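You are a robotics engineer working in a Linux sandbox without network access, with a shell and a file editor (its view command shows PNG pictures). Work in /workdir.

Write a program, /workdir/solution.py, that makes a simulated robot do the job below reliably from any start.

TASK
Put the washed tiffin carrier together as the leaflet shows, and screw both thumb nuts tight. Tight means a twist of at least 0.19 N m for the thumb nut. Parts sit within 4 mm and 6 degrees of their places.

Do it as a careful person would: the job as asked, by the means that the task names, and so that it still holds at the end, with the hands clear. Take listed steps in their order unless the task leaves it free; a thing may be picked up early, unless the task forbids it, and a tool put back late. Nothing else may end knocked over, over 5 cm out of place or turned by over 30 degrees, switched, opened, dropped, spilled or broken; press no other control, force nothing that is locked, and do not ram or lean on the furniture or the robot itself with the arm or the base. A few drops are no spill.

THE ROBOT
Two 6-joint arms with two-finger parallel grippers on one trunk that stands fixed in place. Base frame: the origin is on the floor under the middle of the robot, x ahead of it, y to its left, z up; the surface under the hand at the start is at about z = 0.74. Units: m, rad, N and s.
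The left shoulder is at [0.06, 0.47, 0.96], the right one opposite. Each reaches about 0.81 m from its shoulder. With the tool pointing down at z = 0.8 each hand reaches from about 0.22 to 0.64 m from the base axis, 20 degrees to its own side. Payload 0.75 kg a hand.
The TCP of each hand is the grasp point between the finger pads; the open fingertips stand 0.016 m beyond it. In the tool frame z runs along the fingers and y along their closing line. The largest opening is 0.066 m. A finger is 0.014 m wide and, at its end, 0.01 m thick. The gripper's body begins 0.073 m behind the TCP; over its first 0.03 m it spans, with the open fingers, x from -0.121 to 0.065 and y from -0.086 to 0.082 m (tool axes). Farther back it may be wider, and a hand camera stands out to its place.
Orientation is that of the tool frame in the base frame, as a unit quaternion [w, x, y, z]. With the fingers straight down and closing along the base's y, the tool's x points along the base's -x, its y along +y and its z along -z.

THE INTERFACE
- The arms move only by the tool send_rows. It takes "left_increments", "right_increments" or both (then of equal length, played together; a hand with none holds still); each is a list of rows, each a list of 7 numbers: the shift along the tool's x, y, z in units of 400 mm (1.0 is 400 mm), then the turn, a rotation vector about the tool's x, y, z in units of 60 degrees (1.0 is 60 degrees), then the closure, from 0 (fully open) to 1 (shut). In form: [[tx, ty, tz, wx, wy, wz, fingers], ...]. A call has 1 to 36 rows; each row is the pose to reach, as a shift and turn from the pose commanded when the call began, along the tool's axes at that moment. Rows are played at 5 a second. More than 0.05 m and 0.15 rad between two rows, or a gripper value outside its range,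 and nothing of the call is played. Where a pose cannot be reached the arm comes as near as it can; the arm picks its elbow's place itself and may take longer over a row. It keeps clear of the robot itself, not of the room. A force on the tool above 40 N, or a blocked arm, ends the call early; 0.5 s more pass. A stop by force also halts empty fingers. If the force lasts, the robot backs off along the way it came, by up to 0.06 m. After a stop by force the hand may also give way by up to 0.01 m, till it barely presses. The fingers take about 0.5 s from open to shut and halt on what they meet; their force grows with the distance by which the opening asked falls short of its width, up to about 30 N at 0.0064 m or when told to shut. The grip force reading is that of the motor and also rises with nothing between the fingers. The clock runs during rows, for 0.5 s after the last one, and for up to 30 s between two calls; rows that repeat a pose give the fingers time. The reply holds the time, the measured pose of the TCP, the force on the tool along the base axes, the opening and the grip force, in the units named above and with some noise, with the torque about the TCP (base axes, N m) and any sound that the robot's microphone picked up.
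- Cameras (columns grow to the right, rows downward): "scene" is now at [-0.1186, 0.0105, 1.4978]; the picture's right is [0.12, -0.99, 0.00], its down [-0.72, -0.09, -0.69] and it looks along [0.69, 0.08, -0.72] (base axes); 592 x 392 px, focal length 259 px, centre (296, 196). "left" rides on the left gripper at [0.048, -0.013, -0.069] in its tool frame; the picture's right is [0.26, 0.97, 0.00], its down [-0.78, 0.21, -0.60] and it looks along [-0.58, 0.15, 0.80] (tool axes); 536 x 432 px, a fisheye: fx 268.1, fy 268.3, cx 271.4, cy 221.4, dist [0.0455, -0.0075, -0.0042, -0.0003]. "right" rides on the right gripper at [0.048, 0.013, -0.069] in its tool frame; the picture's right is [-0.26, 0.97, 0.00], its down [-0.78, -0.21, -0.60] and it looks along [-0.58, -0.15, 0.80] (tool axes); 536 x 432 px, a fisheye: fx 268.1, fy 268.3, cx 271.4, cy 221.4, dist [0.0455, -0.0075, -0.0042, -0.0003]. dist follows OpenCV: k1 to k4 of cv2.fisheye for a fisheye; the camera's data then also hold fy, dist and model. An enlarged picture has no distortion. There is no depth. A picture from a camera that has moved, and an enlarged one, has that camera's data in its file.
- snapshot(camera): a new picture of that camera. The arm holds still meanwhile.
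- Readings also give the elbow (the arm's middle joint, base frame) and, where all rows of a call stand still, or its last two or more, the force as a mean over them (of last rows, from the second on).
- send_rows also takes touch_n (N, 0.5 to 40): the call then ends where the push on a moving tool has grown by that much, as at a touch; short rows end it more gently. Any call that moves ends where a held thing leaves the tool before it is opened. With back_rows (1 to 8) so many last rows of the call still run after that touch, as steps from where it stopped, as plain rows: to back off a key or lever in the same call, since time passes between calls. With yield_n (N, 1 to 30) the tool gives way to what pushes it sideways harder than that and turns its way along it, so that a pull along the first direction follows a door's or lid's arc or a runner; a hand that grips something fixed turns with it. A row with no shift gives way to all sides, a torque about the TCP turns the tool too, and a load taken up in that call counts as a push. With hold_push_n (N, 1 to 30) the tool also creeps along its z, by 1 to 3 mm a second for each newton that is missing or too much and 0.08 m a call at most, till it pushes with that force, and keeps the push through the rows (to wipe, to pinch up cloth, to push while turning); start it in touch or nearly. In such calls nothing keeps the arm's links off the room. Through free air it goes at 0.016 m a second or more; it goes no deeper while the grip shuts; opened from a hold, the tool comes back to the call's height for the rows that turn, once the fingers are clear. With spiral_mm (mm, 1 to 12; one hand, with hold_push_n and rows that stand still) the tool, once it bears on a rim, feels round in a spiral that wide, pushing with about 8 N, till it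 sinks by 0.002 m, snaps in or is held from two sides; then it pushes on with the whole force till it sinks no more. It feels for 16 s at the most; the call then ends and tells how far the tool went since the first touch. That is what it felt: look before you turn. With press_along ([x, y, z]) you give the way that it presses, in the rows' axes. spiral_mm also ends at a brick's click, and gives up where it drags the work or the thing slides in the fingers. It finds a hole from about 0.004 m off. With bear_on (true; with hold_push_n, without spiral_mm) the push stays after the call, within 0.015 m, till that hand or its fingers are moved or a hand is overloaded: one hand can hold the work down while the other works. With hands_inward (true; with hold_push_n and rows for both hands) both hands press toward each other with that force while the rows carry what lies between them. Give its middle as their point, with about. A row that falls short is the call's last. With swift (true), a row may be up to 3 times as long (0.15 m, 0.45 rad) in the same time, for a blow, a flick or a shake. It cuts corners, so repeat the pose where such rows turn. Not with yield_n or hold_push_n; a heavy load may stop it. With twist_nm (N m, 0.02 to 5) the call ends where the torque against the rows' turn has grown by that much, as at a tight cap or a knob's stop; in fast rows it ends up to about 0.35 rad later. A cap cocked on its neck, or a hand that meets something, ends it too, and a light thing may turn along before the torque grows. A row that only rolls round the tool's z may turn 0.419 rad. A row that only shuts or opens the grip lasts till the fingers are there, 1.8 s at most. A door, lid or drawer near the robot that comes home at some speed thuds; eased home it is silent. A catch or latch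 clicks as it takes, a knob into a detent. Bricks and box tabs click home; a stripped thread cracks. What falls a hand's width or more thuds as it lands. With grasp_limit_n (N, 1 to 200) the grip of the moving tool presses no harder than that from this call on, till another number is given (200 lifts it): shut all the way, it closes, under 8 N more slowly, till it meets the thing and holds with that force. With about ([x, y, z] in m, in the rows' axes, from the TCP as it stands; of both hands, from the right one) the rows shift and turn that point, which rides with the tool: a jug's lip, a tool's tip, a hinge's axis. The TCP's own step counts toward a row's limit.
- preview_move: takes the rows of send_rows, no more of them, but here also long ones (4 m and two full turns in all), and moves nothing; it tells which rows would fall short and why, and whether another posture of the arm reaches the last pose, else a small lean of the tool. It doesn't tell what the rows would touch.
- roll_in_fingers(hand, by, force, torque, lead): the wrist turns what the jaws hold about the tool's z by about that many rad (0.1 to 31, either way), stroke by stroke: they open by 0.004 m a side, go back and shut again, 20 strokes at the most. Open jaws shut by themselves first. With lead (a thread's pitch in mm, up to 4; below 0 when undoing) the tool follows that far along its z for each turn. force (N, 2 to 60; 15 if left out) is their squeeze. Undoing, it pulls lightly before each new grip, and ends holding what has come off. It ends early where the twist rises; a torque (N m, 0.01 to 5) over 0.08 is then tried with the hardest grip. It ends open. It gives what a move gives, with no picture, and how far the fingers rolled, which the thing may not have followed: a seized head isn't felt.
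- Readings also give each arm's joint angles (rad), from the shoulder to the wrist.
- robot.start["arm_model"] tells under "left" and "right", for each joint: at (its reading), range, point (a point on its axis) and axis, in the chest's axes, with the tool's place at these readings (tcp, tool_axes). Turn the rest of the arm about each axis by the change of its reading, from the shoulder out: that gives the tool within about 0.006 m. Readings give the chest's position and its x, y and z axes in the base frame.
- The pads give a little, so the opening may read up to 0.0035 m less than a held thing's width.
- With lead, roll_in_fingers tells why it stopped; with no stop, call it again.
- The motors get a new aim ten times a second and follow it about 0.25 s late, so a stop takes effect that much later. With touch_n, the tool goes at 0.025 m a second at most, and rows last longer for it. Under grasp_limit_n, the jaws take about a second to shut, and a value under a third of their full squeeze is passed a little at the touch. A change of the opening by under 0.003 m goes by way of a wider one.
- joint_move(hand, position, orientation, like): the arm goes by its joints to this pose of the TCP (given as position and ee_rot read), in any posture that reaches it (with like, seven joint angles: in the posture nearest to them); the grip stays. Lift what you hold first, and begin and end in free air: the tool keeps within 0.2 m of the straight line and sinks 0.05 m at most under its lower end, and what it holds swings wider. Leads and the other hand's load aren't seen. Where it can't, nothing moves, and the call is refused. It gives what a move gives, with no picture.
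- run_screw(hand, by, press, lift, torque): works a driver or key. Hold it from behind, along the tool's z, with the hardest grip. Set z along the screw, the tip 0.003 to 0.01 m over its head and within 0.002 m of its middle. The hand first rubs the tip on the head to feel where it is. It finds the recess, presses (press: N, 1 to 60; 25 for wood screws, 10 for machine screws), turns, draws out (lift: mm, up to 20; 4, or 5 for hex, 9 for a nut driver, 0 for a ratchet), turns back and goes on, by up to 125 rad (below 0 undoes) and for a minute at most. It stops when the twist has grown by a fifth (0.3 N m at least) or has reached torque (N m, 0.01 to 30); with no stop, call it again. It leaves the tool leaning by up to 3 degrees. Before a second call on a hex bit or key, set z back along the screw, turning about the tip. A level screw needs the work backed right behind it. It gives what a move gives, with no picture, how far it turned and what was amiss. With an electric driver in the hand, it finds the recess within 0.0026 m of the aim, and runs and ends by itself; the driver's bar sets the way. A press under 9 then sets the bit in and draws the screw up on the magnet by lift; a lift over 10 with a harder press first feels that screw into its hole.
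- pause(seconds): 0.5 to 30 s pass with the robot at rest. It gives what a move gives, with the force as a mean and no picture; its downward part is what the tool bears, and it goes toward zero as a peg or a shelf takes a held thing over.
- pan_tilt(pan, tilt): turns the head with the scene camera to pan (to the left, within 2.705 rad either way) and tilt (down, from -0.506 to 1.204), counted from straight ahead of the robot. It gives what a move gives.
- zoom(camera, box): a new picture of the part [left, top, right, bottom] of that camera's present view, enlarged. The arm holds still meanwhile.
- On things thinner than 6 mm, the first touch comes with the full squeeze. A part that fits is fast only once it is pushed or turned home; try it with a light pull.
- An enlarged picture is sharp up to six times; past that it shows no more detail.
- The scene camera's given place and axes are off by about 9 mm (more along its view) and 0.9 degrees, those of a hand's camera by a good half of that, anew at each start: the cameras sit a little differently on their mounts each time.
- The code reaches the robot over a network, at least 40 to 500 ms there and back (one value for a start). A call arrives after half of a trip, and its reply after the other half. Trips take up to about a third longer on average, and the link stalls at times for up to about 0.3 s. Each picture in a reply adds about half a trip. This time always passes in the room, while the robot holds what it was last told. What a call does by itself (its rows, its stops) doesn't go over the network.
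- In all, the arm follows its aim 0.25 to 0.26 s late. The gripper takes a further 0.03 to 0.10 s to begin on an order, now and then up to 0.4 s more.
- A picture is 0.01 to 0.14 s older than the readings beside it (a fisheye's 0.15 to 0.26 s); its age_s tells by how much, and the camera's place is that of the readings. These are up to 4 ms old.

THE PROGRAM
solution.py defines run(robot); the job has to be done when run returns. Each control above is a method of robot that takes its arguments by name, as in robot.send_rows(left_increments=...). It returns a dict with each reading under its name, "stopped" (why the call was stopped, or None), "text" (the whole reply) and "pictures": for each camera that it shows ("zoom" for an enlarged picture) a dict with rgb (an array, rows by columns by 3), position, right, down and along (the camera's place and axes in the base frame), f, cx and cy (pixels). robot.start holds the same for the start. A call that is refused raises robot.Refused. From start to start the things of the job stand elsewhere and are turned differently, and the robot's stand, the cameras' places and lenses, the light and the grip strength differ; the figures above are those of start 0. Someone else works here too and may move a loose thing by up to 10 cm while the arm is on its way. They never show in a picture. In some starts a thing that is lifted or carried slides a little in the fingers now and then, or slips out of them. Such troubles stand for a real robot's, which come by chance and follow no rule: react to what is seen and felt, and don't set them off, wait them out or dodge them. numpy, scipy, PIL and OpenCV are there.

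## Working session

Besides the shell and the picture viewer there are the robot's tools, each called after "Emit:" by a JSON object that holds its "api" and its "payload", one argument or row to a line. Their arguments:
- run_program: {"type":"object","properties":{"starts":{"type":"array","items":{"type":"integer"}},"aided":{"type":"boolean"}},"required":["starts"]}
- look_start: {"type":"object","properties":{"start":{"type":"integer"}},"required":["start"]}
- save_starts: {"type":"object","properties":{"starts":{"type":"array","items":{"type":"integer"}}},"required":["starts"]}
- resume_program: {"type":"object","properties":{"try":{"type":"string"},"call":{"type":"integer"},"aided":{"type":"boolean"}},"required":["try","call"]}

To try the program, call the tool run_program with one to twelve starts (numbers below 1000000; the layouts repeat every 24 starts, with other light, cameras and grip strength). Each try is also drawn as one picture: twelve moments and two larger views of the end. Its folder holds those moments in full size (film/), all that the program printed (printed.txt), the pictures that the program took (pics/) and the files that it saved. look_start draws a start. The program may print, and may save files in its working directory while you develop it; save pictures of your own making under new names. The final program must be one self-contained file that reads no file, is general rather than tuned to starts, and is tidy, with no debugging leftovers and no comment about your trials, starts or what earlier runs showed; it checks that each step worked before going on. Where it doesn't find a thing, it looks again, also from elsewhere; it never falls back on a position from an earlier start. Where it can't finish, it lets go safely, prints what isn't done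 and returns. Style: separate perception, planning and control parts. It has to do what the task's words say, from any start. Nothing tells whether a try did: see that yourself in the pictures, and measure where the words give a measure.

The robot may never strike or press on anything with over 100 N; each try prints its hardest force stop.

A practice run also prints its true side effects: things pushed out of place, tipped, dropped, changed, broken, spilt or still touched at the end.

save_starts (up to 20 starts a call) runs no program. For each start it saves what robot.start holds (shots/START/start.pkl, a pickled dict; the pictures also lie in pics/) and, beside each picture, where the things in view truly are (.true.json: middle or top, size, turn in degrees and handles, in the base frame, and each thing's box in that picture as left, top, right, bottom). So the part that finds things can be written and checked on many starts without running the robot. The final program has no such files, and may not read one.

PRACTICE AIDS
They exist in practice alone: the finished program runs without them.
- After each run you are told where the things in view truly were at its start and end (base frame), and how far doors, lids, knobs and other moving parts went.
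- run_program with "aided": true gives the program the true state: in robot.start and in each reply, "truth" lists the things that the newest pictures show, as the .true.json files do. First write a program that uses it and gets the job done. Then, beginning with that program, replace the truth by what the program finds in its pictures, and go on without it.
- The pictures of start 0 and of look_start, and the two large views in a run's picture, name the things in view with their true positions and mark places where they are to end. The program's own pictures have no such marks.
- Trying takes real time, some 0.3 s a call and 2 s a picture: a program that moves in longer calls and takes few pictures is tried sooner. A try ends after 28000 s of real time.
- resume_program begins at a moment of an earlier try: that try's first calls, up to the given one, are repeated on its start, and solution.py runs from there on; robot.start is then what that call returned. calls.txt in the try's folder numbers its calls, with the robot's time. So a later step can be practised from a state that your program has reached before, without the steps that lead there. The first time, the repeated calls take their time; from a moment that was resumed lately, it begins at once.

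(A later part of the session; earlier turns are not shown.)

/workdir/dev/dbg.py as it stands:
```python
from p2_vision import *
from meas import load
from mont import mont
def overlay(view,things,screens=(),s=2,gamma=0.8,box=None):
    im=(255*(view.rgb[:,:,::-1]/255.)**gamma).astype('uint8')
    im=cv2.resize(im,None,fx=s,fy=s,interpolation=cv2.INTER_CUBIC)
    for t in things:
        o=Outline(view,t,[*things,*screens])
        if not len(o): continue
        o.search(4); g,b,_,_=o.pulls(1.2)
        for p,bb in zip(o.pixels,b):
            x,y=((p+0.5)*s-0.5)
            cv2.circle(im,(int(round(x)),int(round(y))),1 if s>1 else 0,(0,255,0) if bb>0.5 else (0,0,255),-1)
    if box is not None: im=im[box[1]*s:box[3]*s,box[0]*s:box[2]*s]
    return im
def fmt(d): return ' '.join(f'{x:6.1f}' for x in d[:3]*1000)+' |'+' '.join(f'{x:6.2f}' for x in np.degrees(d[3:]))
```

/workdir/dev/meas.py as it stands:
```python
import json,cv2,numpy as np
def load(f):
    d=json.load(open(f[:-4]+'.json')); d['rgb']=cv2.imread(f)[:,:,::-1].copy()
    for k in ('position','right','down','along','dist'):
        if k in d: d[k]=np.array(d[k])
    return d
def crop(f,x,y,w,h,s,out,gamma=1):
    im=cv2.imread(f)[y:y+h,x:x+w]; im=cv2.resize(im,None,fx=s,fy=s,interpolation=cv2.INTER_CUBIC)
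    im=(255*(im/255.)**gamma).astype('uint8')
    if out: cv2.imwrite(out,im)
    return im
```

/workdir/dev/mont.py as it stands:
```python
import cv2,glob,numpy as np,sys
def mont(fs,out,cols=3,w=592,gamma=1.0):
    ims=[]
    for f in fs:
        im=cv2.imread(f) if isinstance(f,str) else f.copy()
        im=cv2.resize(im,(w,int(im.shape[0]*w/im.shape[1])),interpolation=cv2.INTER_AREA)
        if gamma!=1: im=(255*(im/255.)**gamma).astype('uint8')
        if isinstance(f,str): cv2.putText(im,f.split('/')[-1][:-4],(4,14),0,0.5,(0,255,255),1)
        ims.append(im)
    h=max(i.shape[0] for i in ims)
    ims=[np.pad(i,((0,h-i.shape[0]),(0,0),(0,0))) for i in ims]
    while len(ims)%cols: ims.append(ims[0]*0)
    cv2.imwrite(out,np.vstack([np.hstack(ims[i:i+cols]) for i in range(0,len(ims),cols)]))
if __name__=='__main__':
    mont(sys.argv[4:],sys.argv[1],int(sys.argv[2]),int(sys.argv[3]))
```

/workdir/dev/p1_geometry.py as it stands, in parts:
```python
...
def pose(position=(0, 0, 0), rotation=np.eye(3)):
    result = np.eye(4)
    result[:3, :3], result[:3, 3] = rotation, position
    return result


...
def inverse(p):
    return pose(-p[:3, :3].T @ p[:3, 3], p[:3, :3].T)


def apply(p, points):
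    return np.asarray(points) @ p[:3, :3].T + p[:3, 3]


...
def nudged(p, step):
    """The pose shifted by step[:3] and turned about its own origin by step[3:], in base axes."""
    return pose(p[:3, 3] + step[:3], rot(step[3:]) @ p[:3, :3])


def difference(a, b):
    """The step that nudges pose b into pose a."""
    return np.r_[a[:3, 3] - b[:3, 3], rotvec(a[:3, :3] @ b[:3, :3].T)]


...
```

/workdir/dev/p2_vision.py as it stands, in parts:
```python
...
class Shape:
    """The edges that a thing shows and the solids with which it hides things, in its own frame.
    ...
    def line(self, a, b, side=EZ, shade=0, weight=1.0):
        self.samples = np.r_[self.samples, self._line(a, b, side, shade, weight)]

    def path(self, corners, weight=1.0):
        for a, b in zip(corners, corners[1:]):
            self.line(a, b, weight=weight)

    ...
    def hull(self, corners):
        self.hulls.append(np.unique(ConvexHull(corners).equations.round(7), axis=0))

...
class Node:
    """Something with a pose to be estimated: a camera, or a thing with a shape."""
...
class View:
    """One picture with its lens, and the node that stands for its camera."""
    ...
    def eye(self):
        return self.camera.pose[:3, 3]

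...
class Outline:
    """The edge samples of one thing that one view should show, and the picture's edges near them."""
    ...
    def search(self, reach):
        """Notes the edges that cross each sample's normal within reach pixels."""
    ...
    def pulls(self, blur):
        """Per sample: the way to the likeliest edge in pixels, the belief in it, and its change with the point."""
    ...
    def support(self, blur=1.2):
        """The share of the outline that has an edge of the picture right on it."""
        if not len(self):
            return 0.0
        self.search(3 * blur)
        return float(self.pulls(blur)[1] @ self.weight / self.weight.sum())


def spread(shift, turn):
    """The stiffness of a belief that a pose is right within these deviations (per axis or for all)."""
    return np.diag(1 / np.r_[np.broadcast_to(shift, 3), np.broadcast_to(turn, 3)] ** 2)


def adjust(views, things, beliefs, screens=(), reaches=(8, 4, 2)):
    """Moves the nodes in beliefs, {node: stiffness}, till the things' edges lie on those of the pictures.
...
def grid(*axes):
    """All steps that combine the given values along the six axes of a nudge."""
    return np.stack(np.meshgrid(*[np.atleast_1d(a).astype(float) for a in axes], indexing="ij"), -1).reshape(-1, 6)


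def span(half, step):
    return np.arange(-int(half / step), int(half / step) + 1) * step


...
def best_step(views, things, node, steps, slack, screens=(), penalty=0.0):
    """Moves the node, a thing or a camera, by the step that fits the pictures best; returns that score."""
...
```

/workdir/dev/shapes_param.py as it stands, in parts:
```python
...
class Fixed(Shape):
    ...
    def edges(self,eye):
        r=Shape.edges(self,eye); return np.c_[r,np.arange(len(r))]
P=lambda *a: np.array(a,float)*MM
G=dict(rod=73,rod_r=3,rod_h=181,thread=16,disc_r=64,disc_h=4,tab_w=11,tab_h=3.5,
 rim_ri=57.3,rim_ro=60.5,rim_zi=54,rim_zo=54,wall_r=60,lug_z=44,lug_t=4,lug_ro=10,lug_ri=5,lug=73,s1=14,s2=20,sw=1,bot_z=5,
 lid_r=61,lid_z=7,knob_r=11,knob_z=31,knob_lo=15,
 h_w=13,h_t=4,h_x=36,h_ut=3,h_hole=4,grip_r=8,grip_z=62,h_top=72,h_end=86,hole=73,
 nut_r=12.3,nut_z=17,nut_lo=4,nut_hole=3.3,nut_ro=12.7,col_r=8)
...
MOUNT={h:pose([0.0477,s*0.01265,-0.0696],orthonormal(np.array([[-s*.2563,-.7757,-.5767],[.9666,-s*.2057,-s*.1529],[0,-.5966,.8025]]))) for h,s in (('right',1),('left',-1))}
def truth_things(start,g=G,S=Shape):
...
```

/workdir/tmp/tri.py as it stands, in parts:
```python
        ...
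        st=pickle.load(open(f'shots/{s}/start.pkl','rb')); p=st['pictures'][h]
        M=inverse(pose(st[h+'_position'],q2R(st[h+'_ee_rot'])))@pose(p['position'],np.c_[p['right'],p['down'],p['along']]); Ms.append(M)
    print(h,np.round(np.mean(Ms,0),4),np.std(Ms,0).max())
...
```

```bash
cd /workdir && sed -i "s/s1=14,s2=20/s1=20,s2=26/; s/h_top=72/h_top=67/; s/tab_w=11/tab_w=12/; s/rim_zi=54,rim_zo=54/rim_zi=53.5,rim_zo=54/; s/knob_lo=15/knob_lo=17/" dev/shapes_param.py && cat > tmp/cal2.py <<'EOF'
import sys,pickle,glob; sys.path.insert(0,'dev')
from dbg import *; from shapes_param import *; from base import q2R
s=int(sys.argv[1]); D=pickle.load(open(f'runs/008_start{s}/data.pkl','rb'))
T=truth_things(s)
V=[View(d['pics'][0]) for d in D if d['cam']=='scene']; cam=V[0].camera; c0=cam.pose
for v in V: v.camera=cam
print(best_step(V,T,cam,grid(0,0,0,span(.036,.004),span(.036,.004),span(.02,.007)),5))
for v in V: v._maps={}
adjust(V,T,{cam:spread(.01,DEG)},reaches=(10,6,4))
b={t:spread((.0002,.0002,.0001),(.001,.001,.1*DEG)) for t in T}; b[cam]=spread(.01,DEG)
adjust(V,T,b,reaches=(3,2))
print('scene',fmt(difference(cam.pose,c0)))
def fingers(w):
    sh=Shape()
    A,B,C,D=np.reshape([4.9,1.5,20, -4.9,1.2,20, -29,7,-50, 18,20,-34],(4,3))*MM
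    for s in (1,-1):
        f=lambda p:np.array([p[0],s*(p[1]+w/2),p[2]])
        sh.line(f(A),f(A+0.8*(D-A)),side=[0,s,0],shade=1)
        sh.line(f(B),f(B+0.9*(C-B)),side=[0,-s,0],shade=1)
        sh.line(f(A),f(B),side=[0,-s,0],shade=1)
        sh.hull([f(np.array(p)*MM) for p in [(5.5,0,21),(-5.5,0,21),(5,3,21),(-5,3,21),(-31,6,-55),(-31,30,-55),(24,5,-50),(24,28,-50),(19,21,-34),(-31,6,-73),(15,30,-73)]])
    return sh
out=dict(scene=cam.pose,things=[t.pose for t in T],hand=[])
mount={}
for h in ('left','right'):
    d=[d for d in D if d['cam']==h][3]
    v=View(d['pics'][0]); v.camera.pose=MOUNT[h]; th=Node(np.eye(4),fingers(0.066))
    best_step([v],[th],v.camera,grid(span(.012,.002),span(.012,.002),span(.015,.003),0,0,0),3)
    adjust([v],[th],{v.camera:spread(0.005,0.5*DEG)},reaches=(6,3,2)); mount[h]=v.camera.pose
    print(h,'mount',fmt(difference(mount[h],MOUNT[h])))
ims=[]
for i,d in enumerate(D):
    h=d['cam']
    if h=='scene': continue
    tool=pose(d['last'][h+'_position'],q2R(d['last'][h+'_ee_rot']))
    vs=[View(p) for p in d['pics']]; c=Node(vs[0].given@inverse(MOUNT[h])@mount[h]); c1=c.pose
    for v in vs: v.camera=c
    fin=Node(c.pose@inverse(mount[h]),fingers(d['last'][h+'_gripper_width']))
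    sc=best_step(vs[:1],T,c,grid(0,0,0,span(.12,.02),span(.12,.02),span(.09,.03)),4,[fin]); vs[0]._maps={}
    for r in ((8,6),(4,3)):
        fin.pose=c.pose@inverse(mount[h]); adjust(vs[:1],T,{c:spread(.01,3*DEG)},[fin],reaches=r)
    fin.pose=c.pose@inverse(mount[h]); adjust(vs,T,{c:spread(.01,3*DEG)},[fin],reaches=(5,3,2))
    fin.pose=c.pose@inverse(mount[h])
    os_=[Outline(vs[0],t,T+[fin]) for t in T]; sup=sum(o.support()*len(o) for o in os_)/sum(map(len,os_))
    read=vs[0].given@inverse(MOUNT[h]); e=difference(fin.pose,read); et=np.r_[read[:3,:3].T@e[:3],read[:3,:3].T@e[3:]]
    print(h[0],i,f'{sc:.2f} {sup:.2f}',fmt(e),'  tool',fmt(et),np.array(d['last'][h+'_joint angles'])[[0,1,3,4,5,6]].round(2))
    out['hand'].append(dict(i=i,pose=c.pose,sup=sup,tool=fin.pose,read=read))
    if i%6==0: ims.append(overlay(vs[-1],T,[fin]))
out['mount']=mount
pickle.dump(out,open(f'tmp/cal_{s}.pkl','wb'))
mont(ims,f'tmp/a{s}.png',4,480)
EOF
export OMP_NUM_THREADS=1 OPENBLAS_NUM_THREADS=1; (python3 tmp/cal2.py 0 > tmp/o0.txt; python3 tmp/cal2.py 19 > tmp/o19.txt) & (python3 tmp/cal2.py 3 > tmp/o3.txt; python3 tmp/cal2.py 22 > tmp/o22.txt) ; wait; cat tmp/o0.txt; cut -c1-66 tmp/o3.txt
```

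```text
0.7148811866918904
scene    6.3    7.3  -12.3 |  0.92   0.19  -0.19
left mount  -12.0  -12.0  -15.0 |  0.00   0.00   0.00
right mount  -12.0  -12.0  -15.0 |  0.00   0.00   0.00
l 6 0.74 0.71  -17.4    4.6  -13.6 | -1.60  -0.87  -2.62   tool   17.4    4.6   13.6 |  1.60  -0.86   2.62 [ 0.51 -0.04  1.82  0.    1.36  0.51]
l 7 0.68 0.68  -18.7    4.3  -13.6 | -1.55  -1.21  -2.65   tool   18.7    4.3   13.5 |  1.55  -1.20   2.65 [ 0.51 -0.04  1.82  0.    1.36  0.51]
l 8 0.74 0.75  -19.2    3.2  -12.6 | -1.23  -1.48  -2.64   tool   19.3    3.3   12.5 |  1.24  -1.46   2.64 [ 0.51 -0.04  1.82  0.    1.36  0.51]
l 9 0.75 0.71  -17.0    4.0  -13.4 | -1.41  -0.75  -2.63   tool   17.0    4.0   13.4 |  1.41  -0.74   2.63 [ 0.51 -0.04  1.81  0.    1.36  0.51]
l 10 0.75 0.71  -17.1    4.1  -13.5 | -1.42  -0.77  -2.62   tool   17.1    4.1   13.5 |  1.42  -0.76   2.62 [ 0.51 -0.04  1.81  0.    1.36  0.51]
l 11 0.69 0.61  -15.4   -9.7  -12.9 | -1.39  -1.02  -2.47   tool   17.7    4.4   13.0 |  1.70   0.30   2.47 [ 0.51 -0.04  1.81  0.    1.36  1.31]
l 12 0.72 0.60   -7.1  -19.5  -13.0 | -0.92  -1.45  -2.77   tool   19.3    7.6   13.0 |  1.41   0.96   2.77 [ 0.51 -0.04  1.81  0.    1.36  2.11]
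l 13 0.74 0.68   -7.2   15.5  -13.2 | -1.63  -0.39  -2.60   tool   16.1    5.8   13.2 |  0.87  -1.43   2.60 [ 0.51 -0.04  1.81  0.    1.36 -0.28]
l 14 0.70 0.67    6.1   15.0  -14.5 | -1.24  -0.41  -2.48   tool   15.2    5.7   14.5 | -0.42  -1.24   2.49 [ 0.51 -0.04  1.81  0.    1.36 -1.08]
l 15 0.75 0.71  -17.1    4.0  -13.4 | -1.40  -0.78  -2.68   tool   17.1    4.0   13.3 |  1.39  -0.77   2.69 [ 0.52 -0.04  1.81  0.    1.36  0.51]
l 16 0.65 0.66  -18.5    5.3  -11.7 | -2.23  -0.02  -2.80   tool   18.5    5.2   11.7 |  2.23  -0.04   2.79 [ 1.05  0.45  1.18 -0.    1.52  1.05]
l 17 0.74 0.72  -10.9  -17.7   -9.8 | -1.70  -0.66  -2.89   tool   18.5    9.6    9.7 |  0.79   1.67   2.87 [ 1.05  0.45  1.17 -0.01  1.52  2.54]
l 18 0.65 0.64  -18.7    4.3  -13.5 | -1.76  -1.04  -2.77   tool   18.6    4.4   13.5 |  1.76  -1.03   2.77 [0.69 0.53 1.04 0.   1.58 0.7 ]
l 19 0.77 0.65  -21.6    5.1  -14.7 | -1.41  -2.28  -3.06   tool   21.3    5.4   15.0 |  1.38  -2.26   3.10 [0.35 0.49 1.12 0.01 1.54 0.36]
l 20 0.70 0.64  -19.3    5.3  -15.3 | -1.33  -2.12  -3.22   tool   19.3    5.6   15.1 |  1.37  -2.07   3.24 [0.35 0.55 1.36 0.01 1.23 0.36]
l 21 0.65 0.60  -14.5   -4.9   -2.1 | -1.48   1.56  -0.40   tool   14.5   -4.8    2.2 |  1.48   1.57   0.40 [ 0.61 -0.01  2.23  0.01  0.92  0.61]
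l 22 0.58 0.55  -10.4   -2.0  -11.8 | -0.75   1.83  -1.55   tool   14.8   -1.9    5.3 |  1.38   1.84   1.00 [ 0.86 -0.16  2.5  -0.72  0.58  1.44]
l 23 0.83 0.69  -18.2    9.7   -9.9 | -2.01   1.02  -2.36   tool   18.2    3.9   13.3 |  2.01  -0.23   2.56 [ 0.67  0.37  1.69 -0.39  1.41  0.8 ]
l 24 0.63 0.61  -17.2    1.5  -16.1 | -1.06  -2.93  -1.44   tool   17.1    9.1   13.5 |  1.04  -1.87   2.68 [ 0.22  0.16  2.03  0.61  0.95 -0.15]
l 25 0.76 0.71  -17.7    4.9  -14.3 | -1.62  -1.05  -2.67   tool   17.5    5.0   14.5 |  1.59  -1.04   2.69 [ 0.51 -0.03  1.82  0.01  1.35  0.51]
r 26 0.54 0.56   -7.7   13.8  -12.9 | -2.69   2.72  -2.62   tool    7.6   13.7   13.1 |  2.68   2.69   2.66 [ 0.51 -0.04  1.82  0.01  1.36  0.5 ]
r 27 0.78 0.76  -18.3   18.6   -8.2 | -3.83  -0.02  -2.73   tool   18.2   18.6    8.5 |  3.81  -0.04   2.76 [ 0.51 -0.04  1.82  0.01  1.36  0.5 ]
r 28 0.85 0.84  -15.8   17.9   -9.4 | -3.63   0.56  -2.59   tool   15.8   17.8    9.6 |  3.62   0.53   2.60 [ 0.51 -0.04  1.82  0.01  1.36  0.5 ]
r 29 0.56 0.55   -7.2   14.6  -12.4 | -2.91   2.83  -2.54   tool    7.1   14.5   12.5 |  2.90   2.81   2.57 [ 0.51 -0.04  1.82  0.01  1.36  0.5 ]
r 30 0.55 0.55   -6.7   14.8  -12.0 | -2.98   2.92  -2.51   tool    6.6   14.7   12.1 |  2.97   2.90   2.55 [ 0.51 -0.04  1.82  0.01  1.36  0.5 ]
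r 31 0.61 0.61  -18.1   -4.6  -22.8 | -1.56   0.84  -2.49   tool   16.1    9.4   22.8 |  0.51   1.68   2.50 [ 0.51 -0.04  1.82  0.01  1.36 -0.29]
r 32 0.72 0.70  -11.6  -18.7  -21.3 | -1.74   0.52  -2.60   tool   18.7   12.0   21.1 | -0.53   1.72   2.61 [ 0.51 -0.04  1.82  0.01  1.36 -1.09]
r 33 0.76 0.76   -5.0   28.1  -18.8 | -4.01  -0.26  -2.84   tool   23.4   16.0   19.1 |  2.59  -3.07   2.84 [ 0.51 -0.04  1.82  0.01  1.36  1.3 ]
r 34 0.85 0.74    5.3   18.9   -9.1 | -2.63  -2.45  -2.89   tool   18.9    4.9    9.3 | -2.55  -2.57   2.86 [ 0.51 -0.04  1.82  0.01  1.36  2.1 ]
r 35 0.55 0.55   -4.9   16.0  -11.1 | -3.21   3.18  -2.42   tool    5.0   15.9   11.3 |  3.23   3.13   2.46 [ 0.51 -0.04  1.82  0.01  1.36  0.52]
r 36 0.69 0.69  -13.1   10.9  -22.5 | -1.69   0.15  -2.81   tool   13.0   10.9   22.5 |  1.69   0.15   2.82 [1.05 0.43 1.19 0.   1.51 1.04]
r 37 0.70 0.64    0.2   13.2  -18.0 | -0.74  -3.88  -1.87   tool   13.1    1.2   18.0 | -3.82  -1.03   1.86 [ 1.05  0.44  1.18 -0.    1.52  2.54]
r 38 0.72 0.69  -16.5   10.4  -25.1 | -1.15  -0.18  -2.90   tool   16.5   10.2   25.2 |  1.14  -0.21   2.90 [0.69 0.52 1.05 0.01 1.57 0.7 ]
r 39 0.72 0.67  -16.5   14.4  -15.8 | -2.20   1.12  -3.07   tool   16.3   14.2   16.2 |  2.15   1.07   3.12 [0.35 0.48 1.14 0.01 1.53 0.36]
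r 40 0.75 0.77  -13.9    2.4  -18.7 |  2.12   2.79  -1.99   tool   14.0    2.0   18.7 | -2.09   2.79   2.04 [0.35 0.55 1.36 0.01 1.22 0.35]
r 41 0.52 0.50   -7.6   12.2   -1.2 | -3.81   4.35  -2.19   tool    7.6   12.2    1.4 |  3.80   4.33   2.25 [ 0.61 -0.01  2.22  0.01  0.92  0.6 ]
r 42 0.48 0.50   -1.7   16.6  -10.7 | -4.76   2.20  -2.49   tool    6.8   16.5    8.6 |  5.39   2.15  -0.11 [ 0.86 -0.16  2.51 -0.72  0.58  1.45]
r 43 0.59 0.62  -15.7   20.5  -16.4 |  0.27   2.40  -1.06   tool   15.7    9.8   24.4 | -0.27   1.57   2.10 [ 0.22  0.14  2.06  0.64  0.94 -0.17]
r 44 0.46 0.61   -8.6   -6.8    4.6 |  0.46   1.17  -2.39   tool    8.6   -8.2   -0.8 | -0.46   2.15   1.57 [ 0.66  0.37  1.69 -0.38  1.41  0.78]
r 45 0.54 0.55   -1.7   19.1   -9.0 | -4.20   3.86  -2.41   tool    1.7   19.0    9.1 |  4.19   3.84   2.45 [ 0.51 -0.02  1.8   0.01  1.35  0.51]
0.7450318110642576
scene   12.0    7.1  -10.1 |  0.42  -0.10  -1.15
left mount  -12.0  -12.0  -15.0 |  0.00   0.00   0.00
right mount  -12.0  -12.0  -15.0 |  0.00   0.00   0.00
l 6 0.75 0.69  -20.3    6.8   -5.8 | -3.11   2.56  -0.88   tool   
l 7 0.73 0.71  -22.7    8.5   -5.8 | -3.33   2.10  -0.81   tool   
l 8 0.72 0.71  -22.6    8.5   -5.5 | -3.28   2.17  -0.79   tool   
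l 9 0.78 0.68  -19.4    5.9   -5.2 | -2.81   2.72  -1.02   tool   
l 10 0.77 0.68  -19.4    5.5   -5.2 | -2.74   2.71  -1.01   tool  
l 11 0.83 0.70  -18.2   -0.5   -3.9 | -5.32   3.58  -1.54   tool  
l 12 0.79 0.63  -12.9  -14.2   -7.7 | -5.25   1.92  -2.65   tool  
l 13 0.69 0.66   -9.1   17.2   -8.0 | -3.21   1.90  -0.31   tool  
l 14 0.69 0.73    7.7   15.5  -10.1 | -3.56   1.48  -0.43   tool  
l 15 0.78 0.69  -19.8    7.5   -5.4 | -2.99   2.78  -1.49   tool  
l 16 0.69 0.66  -20.9   11.8   -5.4 | -1.57   4.20  -1.65   tool  
l 17 0.79 0.76  -17.5  -15.4   -7.5 | -2.43   3.46  -1.97   tool  
l 18 0.71 0.65  -21.0    8.0   -8.1 | -2.54   2.69  -1.51   tool  
l 19 0.79 0.71  -24.8    3.0   -0.0 | -2.45   1.27  -0.82   tool  
l 20 0.75 0.72  -20.6    9.1   -7.7 | -3.38   1.07  -0.14   tool  
l 21 0.67 0.70  -19.9    8.2   -4.7 | -1.94   2.41   0.72   tool  
l 22 0.65 0.57   -5.0   12.6  -14.9 |  1.58   4.77   2.37   tool  
l 23 0.66 0.67  -25.9   13.9   -4.7 | -2.72   4.20   0.56   tool  
l 24 0.75 0.70  -12.1    4.2   -7.6 | -1.99  -1.06   0.45   tool  
l 25 0.77 0.67  -20.6    9.5   -8.2 | -4.69   2.36  -0.61   tool  
r 26 0.75 0.76  -22.7   24.9   -0.7 |  3.70  -2.48  -3.25   tool  
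r 27 0.61 0.65  -21.4   25.4   -0.2 |  3.64  -2.19  -3.26   tool  
r 28 0.68 0.69  -26.5   26.3   -0.2 |  3.44  -3.41  -3.25   tool  
r 29 0.74 0.74  -23.3   24.7   -1.2 |  3.78  -2.68  -3.24   tool  
r 30 0.73 0.75  -23.2   24.9   -0.8 |  3.73  -2.62  -3.25   tool  
r 31 0.56 0.57  -30.8    2.9   -2.2 |  3.50  -2.60  -4.03   tool  
r 32 0.65 0.58  -14.8    0.5    0.9 | -0.41  -1.53  -4.17   tool  
r 33 0.51 0.67   -3.7   33.2    1.2 |  4.23  -2.53  -2.02   tool  
r 34 0.73 0.77   18.4   30.2    1.8 |  3.38  -2.66  -2.09   tool  
r 35 0.72 0.75  -22.5   25.7   -0.9 |  3.81  -2.51  -4.16   tool  
r 36 0.65 0.70  -28.1   27.1    1.0 |  4.60  -0.67  -3.46   tool  
r 37 0.51 0.65    7.7   36.3    4.2 |  5.09  -0.80  -2.22   tool  
r 38 0.58 0.76  -29.0   29.5   -0.4 |  4.00  -2.51  -3.83   tool  
r 39 0.63 0.69  -31.7   28.1   -0.7 |  3.28  -4.96  -3.27   tool  
r 40 0.45 0.41    4.2   17.4   14.1 |  3.24  12.41   0.33   tool  
r 41 0.46 0.76  -19.6   27.0    0.5 |  3.59  -2.61  -3.77   tool  
r 42 0.46 0.62  -36.1   30.4  -11.5 |  5.65   0.69  -1.33   tool  
r 43 0.55 0.66  -22.1   13.5    5.7 | -0.74  -2.96  -5.78   tool  
r 44 0.37 0.62  -29.1   24.5  -16.2 |  5.19  -3.30  -2.45   tool  
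r 45 0.75 0.71  -26.1   24.1   -8.3 |  3.08  -3.83  -2.55   tool  
```

```bash
cd /workdir && python3 - <<'EOF'
s=open('tmp/cal2.py').read()
s=s.replace("def fingers(w):","def fingers(w,hull=True):").replace("        sh.hull([f(np","        if hull: sh.hull([f(np").replace("fingers(0.066))","fingers(0.066,False))")
s=s.replace("""    sc=best_step(vs[:1],T,c,grid(0,0,0,span(.12,.02),span(.12,.02),span(.09,.03)),4,[fin]); vs[0]._maps={}""",
"""    st=grid(0,0,0,span(.1,.02),span(.1,.02),span(.06,.03)); st[:,:3]=np.cross(st[:,3:],c.pose[:3,3]-fin.pose[:3,3])
    st=(st[:,None]+grid(span(.007,.007),span(.007,.007),0,0,0,0)[None]).reshape(-1,6)
    sc=best_step(vs[:1],T,c,st,4,[fin]); vs[0]._maps={}""")
s=s.replace("fmt(e),'  tool',fmt(et),","fmt(e),")
open('tmp/cal2.py','w').write(s)
EOF
export OMP_NUM_THREADS=1 OPENBLAS_NUM_THREADS=1; (python3 tmp/cal2.py 0 > tmp/o0.txt; python3 tmp/cal2.py 19 > tmp/o19.txt) & (python3 tmp/cal2.py 3 > tmp/o3.txt; python3 tmp/cal2.py 22 > tmp/o22.txt) ; wait; paste <(cut -c1-60 tmp/o0.txt) <(cut -c5-100 tmp/o3.txt)
```

```text
0.7148811866918904	50318110642576
scene    6.3    7.3  -12.3 |  0.92   0.19  -0.19	e   12.0    7.1  -10.1 |  0.42  -0.10  -1.15
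left mount    3.3   -5.9   -1.9 |  0.57   0.21  -0.20	 mount    4.6   -4.0   -6.6 | -0.27   0.50  -0.27
right mount    1.2    1.3    5.0 | -0.08   0.63   0.48	t mount    5.7    4.2   -9.1 | -0.48   0.37   0.91
l 6 0.80 0.73   -3.4   -1.2    0.1 | -1.07  -1.36  -2.82 [ 0	0.80 0.71   -4.2   -0.8    2.1 | -3.58   1.71  -1.10 [ 0.51 -0.04  1.82  0.01  1.36  0.51]
l 7 0.77 0.73   -3.5   -1.2    0.2 | -1.05  -1.39  -2.80 [ 0	0.78 0.71   -4.1   -0.4    2.1 | -3.63   1.71  -1.16 [ 0.51 -0.04  1.82  0.01  1.36  0.51]
l 8 0.78 0.75   -4.0   -2.4    1.2 | -0.74  -1.63  -2.83 [ 0	0.77 0.71   -4.8   -0.1    2.7 | -3.57   1.67  -1.05 [ 0.51 -0.04  1.82  0.01  1.36  0.51]
l 9 0.79 0.72   -3.6   -0.9   -0.1 | -1.07  -1.42  -2.85 [ 0	0.82 0.71   -3.9   -1.1    1.8 | -3.53   1.73  -1.13 [ 0.51 -0.04  1.82  0.01  1.36  0.51]
l 10 0.79 0.73   -3.7   -1.0   -0.1 | -1.07  -1.41  -2.83 [ 	 0.81 0.71   -3.9   -1.4    1.8 | -3.50   1.72  -1.12 [ 0.51 -0.04  1.82  0.01  1.36  0.51]
l 11 0.74 0.63   -1.0   -2.5    0.5 | -0.85  -0.90  -2.68 [ 	 0.81 0.71   -3.6    3.4    3.5 | -4.59   2.14  -2.03 [ 0.51 -0.04  1.82  0.01  1.36  1.3 ]
l 12 0.76 0.64   -2.1   -3.7    0.1 | -0.71  -0.96  -2.95 [ 	 0.81 0.67   -1.9  -13.6    2.2 | -1.37   2.27  -1.40 [ 0.51 -0.04  1.82  0.01  1.36  2.1 ]
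l 13 0.80 0.71   -0.7    0.7    0.8 | -1.43  -0.89  -2.84 [ 	 0.79 0.73   -2.9    0.5    0.8 | -3.94   1.61  -0.81 [ 0.51 -0.04  1.81  0.01  1.36 -0.28]
l 14 0.77 0.67   -0.6    0.1   -0.5 | -1.48  -0.96  -2.68 [ 	 0.81 0.76   -1.4   -0.8    0.1 | -4.06   1.73  -0.73 [ 0.51 -0.04  1.81  0.01  1.36 -1.09]
l 15 0.80 0.73   -3.5   -1.0    0.1 | -1.07  -1.40  -2.90 [ 	 0.83 0.72   -4.1   -0.9    2.0 | -3.47   1.88  -1.60 [ 0.51 -0.04  1.81  0.01  1.36  0.5 ]
l 16 0.79 0.72   -3.3   -0.1    2.4 | -1.78  -0.23  -3.02 [ 	 0.81 0.73   -3.7    2.4    1.7 | -1.82   3.58  -1.81 [1.05 0.43 1.19 0.   1.52 1.04]
l 17 0.79 0.74   -3.9   -2.6    3.4 | -1.42  -0.14  -3.12 [ 	 0.79 0.76   -4.9    0.5    0.8 | -1.96   3.46  -2.13 [ 1.05  0.45  1.17 -0.    1.53  2.54]
l 18 0.78 0.72   -4.0   -1.6    0.2 | -1.19  -1.33  -2.86 [0	 0.79 0.69   -3.6    0.9    0.8 | -3.20   2.17  -1.79 [0.69 0.53 1.03 0.01 1.58 0.69]
l 19 0.81 0.68   -4.7   -0.9   -0.2 | -0.88  -2.07  -2.73 [0	 0.82 0.71   -5.7   -0.6    0.2 | -3.77   0.08  -1.61 [0.35 0.49 1.13 0.01 1.54 0.36]
l 20 0.79 0.68   -2.3   -2.0   -0.8 | -0.16  -1.64  -2.15 [0	 0.80 0.71   -3.6    0.6    1.8 | -3.28   0.43  -0.27 [0.35 0.54 1.37 0.02 1.22 0.35]
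l 21 0.80 0.76   -2.2   -1.9    0.5 | -0.87  -1.07  -2.61 [ 	 0.84 0.71   -2.6    0.5    1.9 | -2.42   1.55   0.57 [ 0.61 -0.01  2.22  0.02  0.92  0.6 ]
l 22 0.81 0.78   -5.9   -2.8   -0.7 |  0.26  -0.39  -2.72 [ 	 0.80 0.72   -5.4    7.9   -2.9 |  0.13   2.20   1.42 [ 0.87 -0.16  2.5  -0.71  0.58  1.44]
l 23 0.86 0.69   -2.9   -1.6   -0.7 | -1.48   0.87  -2.69 [ 	 0.82 0.68   -8.1    2.6   -1.6 | -3.05   3.89   0.08 [ 0.67  0.36  1.7  -0.38  1.41  0.79]
l 24 0.77 0.69   -2.1    2.7   -0.6 | -0.41  -3.14  -1.45 [ 	 0.77 0.71    5.3    1.4    4.7 | -2.23  -1.56   0.50 [ 0.22  0.15  2.03  0.63  0.94 -0.15]
l 25 0.79 0.72   -2.8   -0.5   -0.5 | -1.14  -1.35  -2.88 [ 	 0.82 0.70   -3.9   -1.0    0.7 | -4.38   1.72  -0.74 [ 0.51 -0.02  1.83  0.02  1.35  0.5 ]
r 26 0.81 0.75    1.2   -1.9    3.6 | -2.01   0.82  -2.22 [ 	 0.84 0.77   -8.6    7.3    4.1 |  3.31  -3.58  -2.31 [ 0.51 -0.04  1.82  0.    1.36  0.5 ]
r 27 0.82 0.77   -0.7   -2.8   -0.0 | -1.62   0.26  -2.05 [ 	 0.84 0.78   -8.6    7.7    4.1 |  3.28  -3.61  -2.30 [ 0.51 -0.04  1.82  0.    1.36  0.51]
r 28 0.83 0.76   -0.4   -2.8    0.5 | -1.69   0.43  -2.11 [ 	 0.82 0.81   -8.7    9.0    5.9 |  2.94  -3.64  -2.32 [ 0.51 -0.04  1.82  0.    1.36  0.51]
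r 29 0.77 0.82    2.5   -2.2    3.7 | -1.98   1.18  -2.29 [ 	 0.83 0.77   -8.8    7.3    3.9 |  3.33  -3.65  -2.32 [ 0.51 -0.04  1.82  0.    1.36  0.51]
r 30 0.75 0.82    2.5   -2.2    3.8 | -2.00   1.17  -2.27 [ 	 0.81 0.77   -8.6    7.4    4.3 |  3.29  -3.60  -2.33 [ 0.51 -0.04  1.82  0.    1.36  0.51]
r 31 0.80 0.72    3.9   -5.9   -2.9 | -0.74   0.75  -1.67 [ 	 0.82 0.75   -5.8    1.8    4.8 |  3.65  -3.04  -3.16 [ 0.51 -0.03  1.81  0.    1.36 -0.28]
r 32 0.78 0.73    1.4   -4.6   -2.3 | -1.02   0.34  -2.15 [ 	 0.79 0.73   -3.0    1.5    4.6 |  3.90  -3.15  -3.33 [ 0.51 -0.03  1.81 -0.    1.36 -1.08]
r 33 0.80 0.75   -0.3    6.8    4.6 | -3.75   0.73  -2.19 [ 	 0.82 0.74   -5.4    9.8    5.1 |  3.29  -2.96  -1.07 [ 0.51 -0.03  1.81  0.    1.36  1.31]
r 34 0.86 0.75    6.5   15.7    4.9 | -5.56   1.75  -2.55 [ 	 0.81 0.76   -0.7   12.1    6.0 |  3.13  -2.47  -1.21 [ 0.51 -0.03  1.81 -0.    1.36  2.11]
r 35 0.75 0.80    2.6   -2.2    3.5 | -1.98   1.11  -2.27 [ 	 0.83 0.77   -8.5    7.6    3.9 |  3.38  -3.51  -3.23 [ 0.51 -0.03  1.81  0.    1.36  0.52]
r 36 0.76 0.75    0.5   -3.0   -1.9 | -1.55  -0.52  -2.40 [1	 0.79 0.76  -11.3    9.0    6.4 |  4.23  -1.12  -2.58 [ 1.06  0.44  1.19 -0.01  1.52  1.05]
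r 37 0.82 0.73    2.8   -1.5   -1.8 | -1.46  -0.14  -2.07 [ 	 0.80 0.81   -5.9   18.6   10.1 |  4.47  -0.03  -1.36 [ 1.06  0.45  1.18 -0.01  1.52  2.55]
r 38 0.82 0.72   -3.3   -2.6   -4.2 | -1.34  -0.79  -2.45 [0	 0.77 0.74  -12.5   11.0    5.2 |  3.66  -2.91  -2.91 [ 0.69  0.53  1.04 -0.    1.57  0.7 ]
r 39 0.78 0.65   -4.0   -0.7   -2.3 | -1.25  -0.14  -2.41 [0	 0.79 0.72  -12.0   11.6    5.7 |  2.55  -4.56  -2.40 [0.35 0.49 1.12 0.   1.54 0.36]
r 40 0.77 0.71   -2.1   -1.5    5.5 | -2.28   1.28  -2.36 [0	 0.73 0.57   -9.4    3.9    5.2 |  3.32  -4.99  -2.74 [0.35 0.55 1.35 0.   1.22 0.36]
r 41 0.83 0.78    0.3    0.9    4.8 | -3.68   0.69  -1.88 [ 	 0.83 0.79   -2.7    8.3    6.3 |  3.47  -3.07  -2.76 [ 0.61 -0.01  2.23 -0.    0.92  0.61]
r 42 0.76 0.82   -1.1   -5.3    2.7 | -0.43   0.16  -1.97 [ 	 0.66 0.68  -23.3   13.0    1.2 |  4.68   0.30  -0.80 [ 0.86 -0.16  2.51 -0.74  0.58  1.45]
r 43 0.83 0.73   -2.3    0.7   -4.0 | -0.75   1.38  -1.07 [ 	 0.69 0.67   -5.8   -5.1    4.5 | -1.25  -3.89  -5.12 [ 0.22  0.14  2.05  0.62  0.94 -0.16]
r 44 0.95 0.86   -7.3    0.2    0.1 | -3.37  -2.30  -1.95 [ 	 0.83 0.78  -12.0   11.6   -3.0 |  4.64  -3.22  -1.47 [ 0.66  0.37  1.69 -0.39  1.41  0.78]
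r 45 0.74 0.78    0.4   -4.3   -3.7 | -1.15   0.20  -1.76 [ 	 0.84 0.74   -7.9    7.6   -1.5 |  2.42  -4.04  -1.83 [ 0.52 -0.02  1.8  -0.01  1.36  0.53]
```

```bash
cd /workdir && cat > dev/calib.py <<'EOF'
from dbg import *; from shapes_param import *
import pickle
def calibrate(groups,g,names,reaches=(4,3,2,2),sig=1.0,report=True):
    """groups: list of (views, things(with .make), beliefs{node:(mean,stiff)}, screens_by_view)"""
    g=dict(g); g0=dict(g)
    for reach in reaches:
        packs=[]
        for views,things,beliefs,scr in groups:
            for t in things: t.shape=t.make(g,Fixed)
            outs=[Outline(v,t,list(things)+scr(v)) for v in views for t in things if getattr(t,'only',v) is v or v in getattr(t,'views',[v]) and not hasattr(t,'only')]
            outs=[o for o in outs if len(o)>3]
            cache={}
            for o in outs:
                o.search(reach*1.5); eye=apply(inverse(o.thing.pose),o.view.eye); idx=o.rows[:,11].astype(int); o.d={}
                for k,n in enumerate(names):
                    key=(o.thing.make,n)
                    if key not in cache:
                        sh=o.thing.make({**g,n:g[n]+0.01},Fixed); cache[key]=sh if np.abs(sh.edges(eye)-o.thing.shape.edges(eye)).max()>0 else None
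                    if cache[key] is not None: o.d[k]=(cache[key].edges(eye)[idx,:3]-o.rows[:,:3])/0.01
            packs.append(outs)
        for blur in np.maximum(reach*np.array([.6,.45,.33,.33]),0.8):
            m=len(names); H=np.eye(m)/sig**2; b=np.array([g0[n]-g[n] for n in names])/sig**2; back=[]
            for (views,things,beliefs,scr),outs in zip(groups,packs):
                slots={n:slice(m+6*i,m+6*i+6) for i,n in enumerate(beliefs)}; N=m+6*len(slots)
                A=np.zeros((N,N)); r=np.zeros(N)
                for n,s in slots.items(): A[s,s]=beliefs[n][1]; r[s]=beliefs[n][1]@difference(beliefs[n][0],n.pose)
                for o in outs:
                    gap,bel,gr,w=o.pulls(blur); J=np.zeros((len(gap),N))
                    for n,sg in ((o.thing,1),(o.view.camera,-1)):
                        if n in slots: J[:,slots[n]]=sg*np.c_[gr,np.cross(w-n.pose[:3,3],gr)]
                    if getattr(o.view,'geo',True):
                        for k,d in o.d.items(): J[:,k]=((d@o.thing.pose[:3,:3].T)*gr).sum(1)
                    W=J.T*(o.weight*bel/(blur**2+(0.2*MM)**2*(gr**2).sum(1)))*getattr(o.view,'w',1); A+=W@J; r+=W@gap
                Ai=np.linalg.inv(A[m:,m:]); H+=A[:m,:m]-A[:m,m:]@Ai@A[m:,:m]; b+=r[:m]-A[:m,m:]@Ai@r[m:]; back.append((slots,Ai,A[m:,:m],r[m:]))
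            dg=np.linalg.solve(H,b)
            for k,n in enumerate(names): g[n]+=dg[k]
            for (slots,Ai,B,r),outs in zip(back,packs):
                st=np.r_[dg,Ai@(r-B@dg)]
                for n,s in slots.items(): n.pose=nudged(n.pose,st[s])
                for o in outs:
                    for k,d in o.d.items(): o.rows[:,:3]+=d*dg[k]
        if report: print(', '.join(f'{n}={g[n]:.2f}' for n in names),flush=True)
    for views,things,beliefs,scr in groups:
        for t in things: t.shape=t.make(g,Fixed)
    return g
def finger_screen(w):
    sh=Shape()
    for s in (1,-1):
        f=lambda p:np.array([p[0],s*(p[1]+w/2),p[2]])
        sh.hull([f(np.array(p)*MM) for p in [(6,-0.5,21.5),(-6,-0.5,21.5),(6,3,21.5),(-6,3,21.5),(-32,5,-55),(-32,30,-55),(24,5,-50),(24,28,-50),(19,22,-34),(-32,5,-73),(15,30,-73)]])
    return sh
EOF
cat > tmp/cal3.py <<'EOF'
import sys,pickle,glob; sys.path.insert(0,'dev')
from calib import *; from base import q2R
groups=[];keep={}
for s in (0,3,19,22):
    D=pickle.load(open(f'runs/008_start{s}/data.pkl','rb')); C=pickle.load(open(f'tmp/cal_{s}.pkl','rb'))
    T=truth_things(s); bel={}
    for t,p in zip(T,C['things']):
        t.make=MAKE[t.name]; bel[t]=(t.pose,spread((.0004,.0004,.00005),(.0005,.0005,.4*DEG))); t.pose=p
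    V=[View(d['pics'][0]) for d in D if d['cam']=='scene']; cam=Node(C['scene']); bel[cam]=(V[0].given,spread(.01,DEG))
    for v in V: v.camera=cam; v.scr=[]
    for hd in C['hand']:
        d=D[hd['i']]
        if len(d['pics'])<2 or hd['sup']<0.66: continue
        c=Node(hd['pose']); bel[c]=(c.pose,spread(.01,3*DEG))
        for k,p in enumerate(d['pics']):
            v=View(p,c); v.scr=[Node(hd['tool'],finger_screen(0.066))]; v.geo=k>0; v.w=1 if k else 0.3; V.append(v)
    groups.append((V,T,bel,lambda v:v.scr))
names=[n for n in G if n not in ('thread','lug_t','bot_z','col_r')]
g=calibrate(groups,G,names)
pickle.dump(g,open('tmp/g.pkl','wb'))
V,T,bel,_=groups[0]
for t in T: print(t.name,fmt(difference(t.pose,bel[t][0])))
Z=[v for v in V if v.fisheye is None]
mont([overlay(v,T,v.scr) for v in Z[6:]][:12],'tmp/a.png',4,500)
mont([overlay(v,T,v.scr) for v in Z[:6]],'tmp/b.png',2,1000)
EOF
time python3 tmp/cal3.py
```

```text
rod=74.12, rod_r=2.64, rod_h=180.78, disc_r=63.79, disc_h=5.36, tab_w=10.83, tab_h=5.09, rim_ri=56.98, rim_ro=60.85, rim_zi=54.08, rim_zo=53.95, wall_r=60.18, lug_z=43.71, lug_ro=8.91, lug_ri=4.48, lug=74.03, s1=19.15, s2=25.11, sw=1.30, lid_r=60.99, lid_z=8.42, knob_r=11.78, knob_z=29.77, knob_lo=17.07, h_w=12.81, h_t=3.13, h_x=36.18, h_ut=1.94, h_hole=4.07, grip_r=7.70, grip_z=61.68, h_top=68.48, h_end=86.07, hole=74.17, nut_r=12.55, nut_z=16.76, nut_lo=4.29, nut_hole=3.22, nut_ro=12.82
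rod=74.21, rod_r=2.65, rod_h=181.25, disc_r=63.81, disc_h=5.45, tab_w=10.78, tab_h=5.17, rim_ri=57.02, rim_ro=60.90, rim_zi=54.25, rim_zo=54.16, wall_r=60.28, lug_z=43.92, lug_ro=8.93, lug_ri=4.50, lug=74.17, s1=19.20, s2=25.21, sw=1.29, lid_r=61.00, lid_z=8.77, knob_r=11.84, knob_z=29.78, knob_lo=16.82, h_w=12.83, h_t=2.93, h_x=36.38, h_ut=1.91, h_hole=4.12, grip_r=7.72, grip_z=61.48, h_top=69.92, h_end=86.12, hole=74.25, nut_r=12.55, nut_z=16.66, nut_lo=4.85, nut_hole=3.31, nut_ro=12.87
rod=74.25, rod_r=2.66, rod_h=181.64, disc_r=63.84, disc_h=5.56, tab_w=10.82, tab_h=5.28, rim_ri=57.05, rim_ro=60.92, rim_zi=54.47, rim_zo=54.43, wall_r=60.33, lug_z=44.12, lug_ro=8.95, lug_ri=4.48, lug=74.21, s1=19.37, s2=25.41, sw=1.28, lid_r=60.98, lid_z=9.26, knob_r=11.84, knob_z=30.03, knob_lo=17.35, h_w=12.94, h_t=3.05, h_x=36.58, h_ut=2.16, h_hole=4.13, grip_r=7.72, grip_z=61.71, h_top=71.34, h_end=86.16, hole=74.31, nut_r=12.48, nut_z=16.80, nut_lo=5.86, nut_hole=3.31, nut_ro=12.84
rod=74.28, rod_r=2.66, rod_h=181.97, disc_r=63.87, disc_h=5.73, tab_w=10.85, tab_h=5.41, rim_ri=57.08, rim_ro=60.94, rim_zi=54.68, rim_zo=54.64, wall_r=60.35, lug_z=44.31, lug_ro=8.97, lug_ri=4.49, lug=74.24, s1=19.54, s2=25.57, sw=1.28, lid_r=60.99, lid_z=9.54, knob_r=11.86, knob_z=30.21, knob_lo=17.79, h_w=12.98, h_t=3.31, h_x=36.61, h_ut=2.20, h_hole=4.14, grip_r=7.72, grip_z=62.01, h_top=72.08, h_end=86.16, hole=74.33, nut_r=12.46, nut_z=17.01, nut_lo=6.53, nut_hole=3.31, nut_ro=12.85
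carrier frame    0.4    0.0    0.0 |  0.03  -0.03   0.15
food tin    0.3   -0.6   -0.0 | -0.01  -0.02  -0.30
food tin   -0.4    0.6    0.0 | -0.00  -0.00   0.25
food tin    0.5    1.1    0.0 | -0.02  -0.02   0.48
tin lid   -0.5   -0.9    0.0 | -0.02   0.00  -0.01
carrying handle    1.4    0.1    0.1 | -0.05   0.01   0.03
thumb nut   -0.9   -0.6    0.0 | -0.00   0.00   0.00
thumb nut   -0.8    0.4    0.0 | -0.00  -0.00  -0.00
brown draining board    0.0   -0.0   -0.2 |  0.04   0.02   0.12
real	1m42.130s
user	2m4.148s
sys	0m1.843s
```

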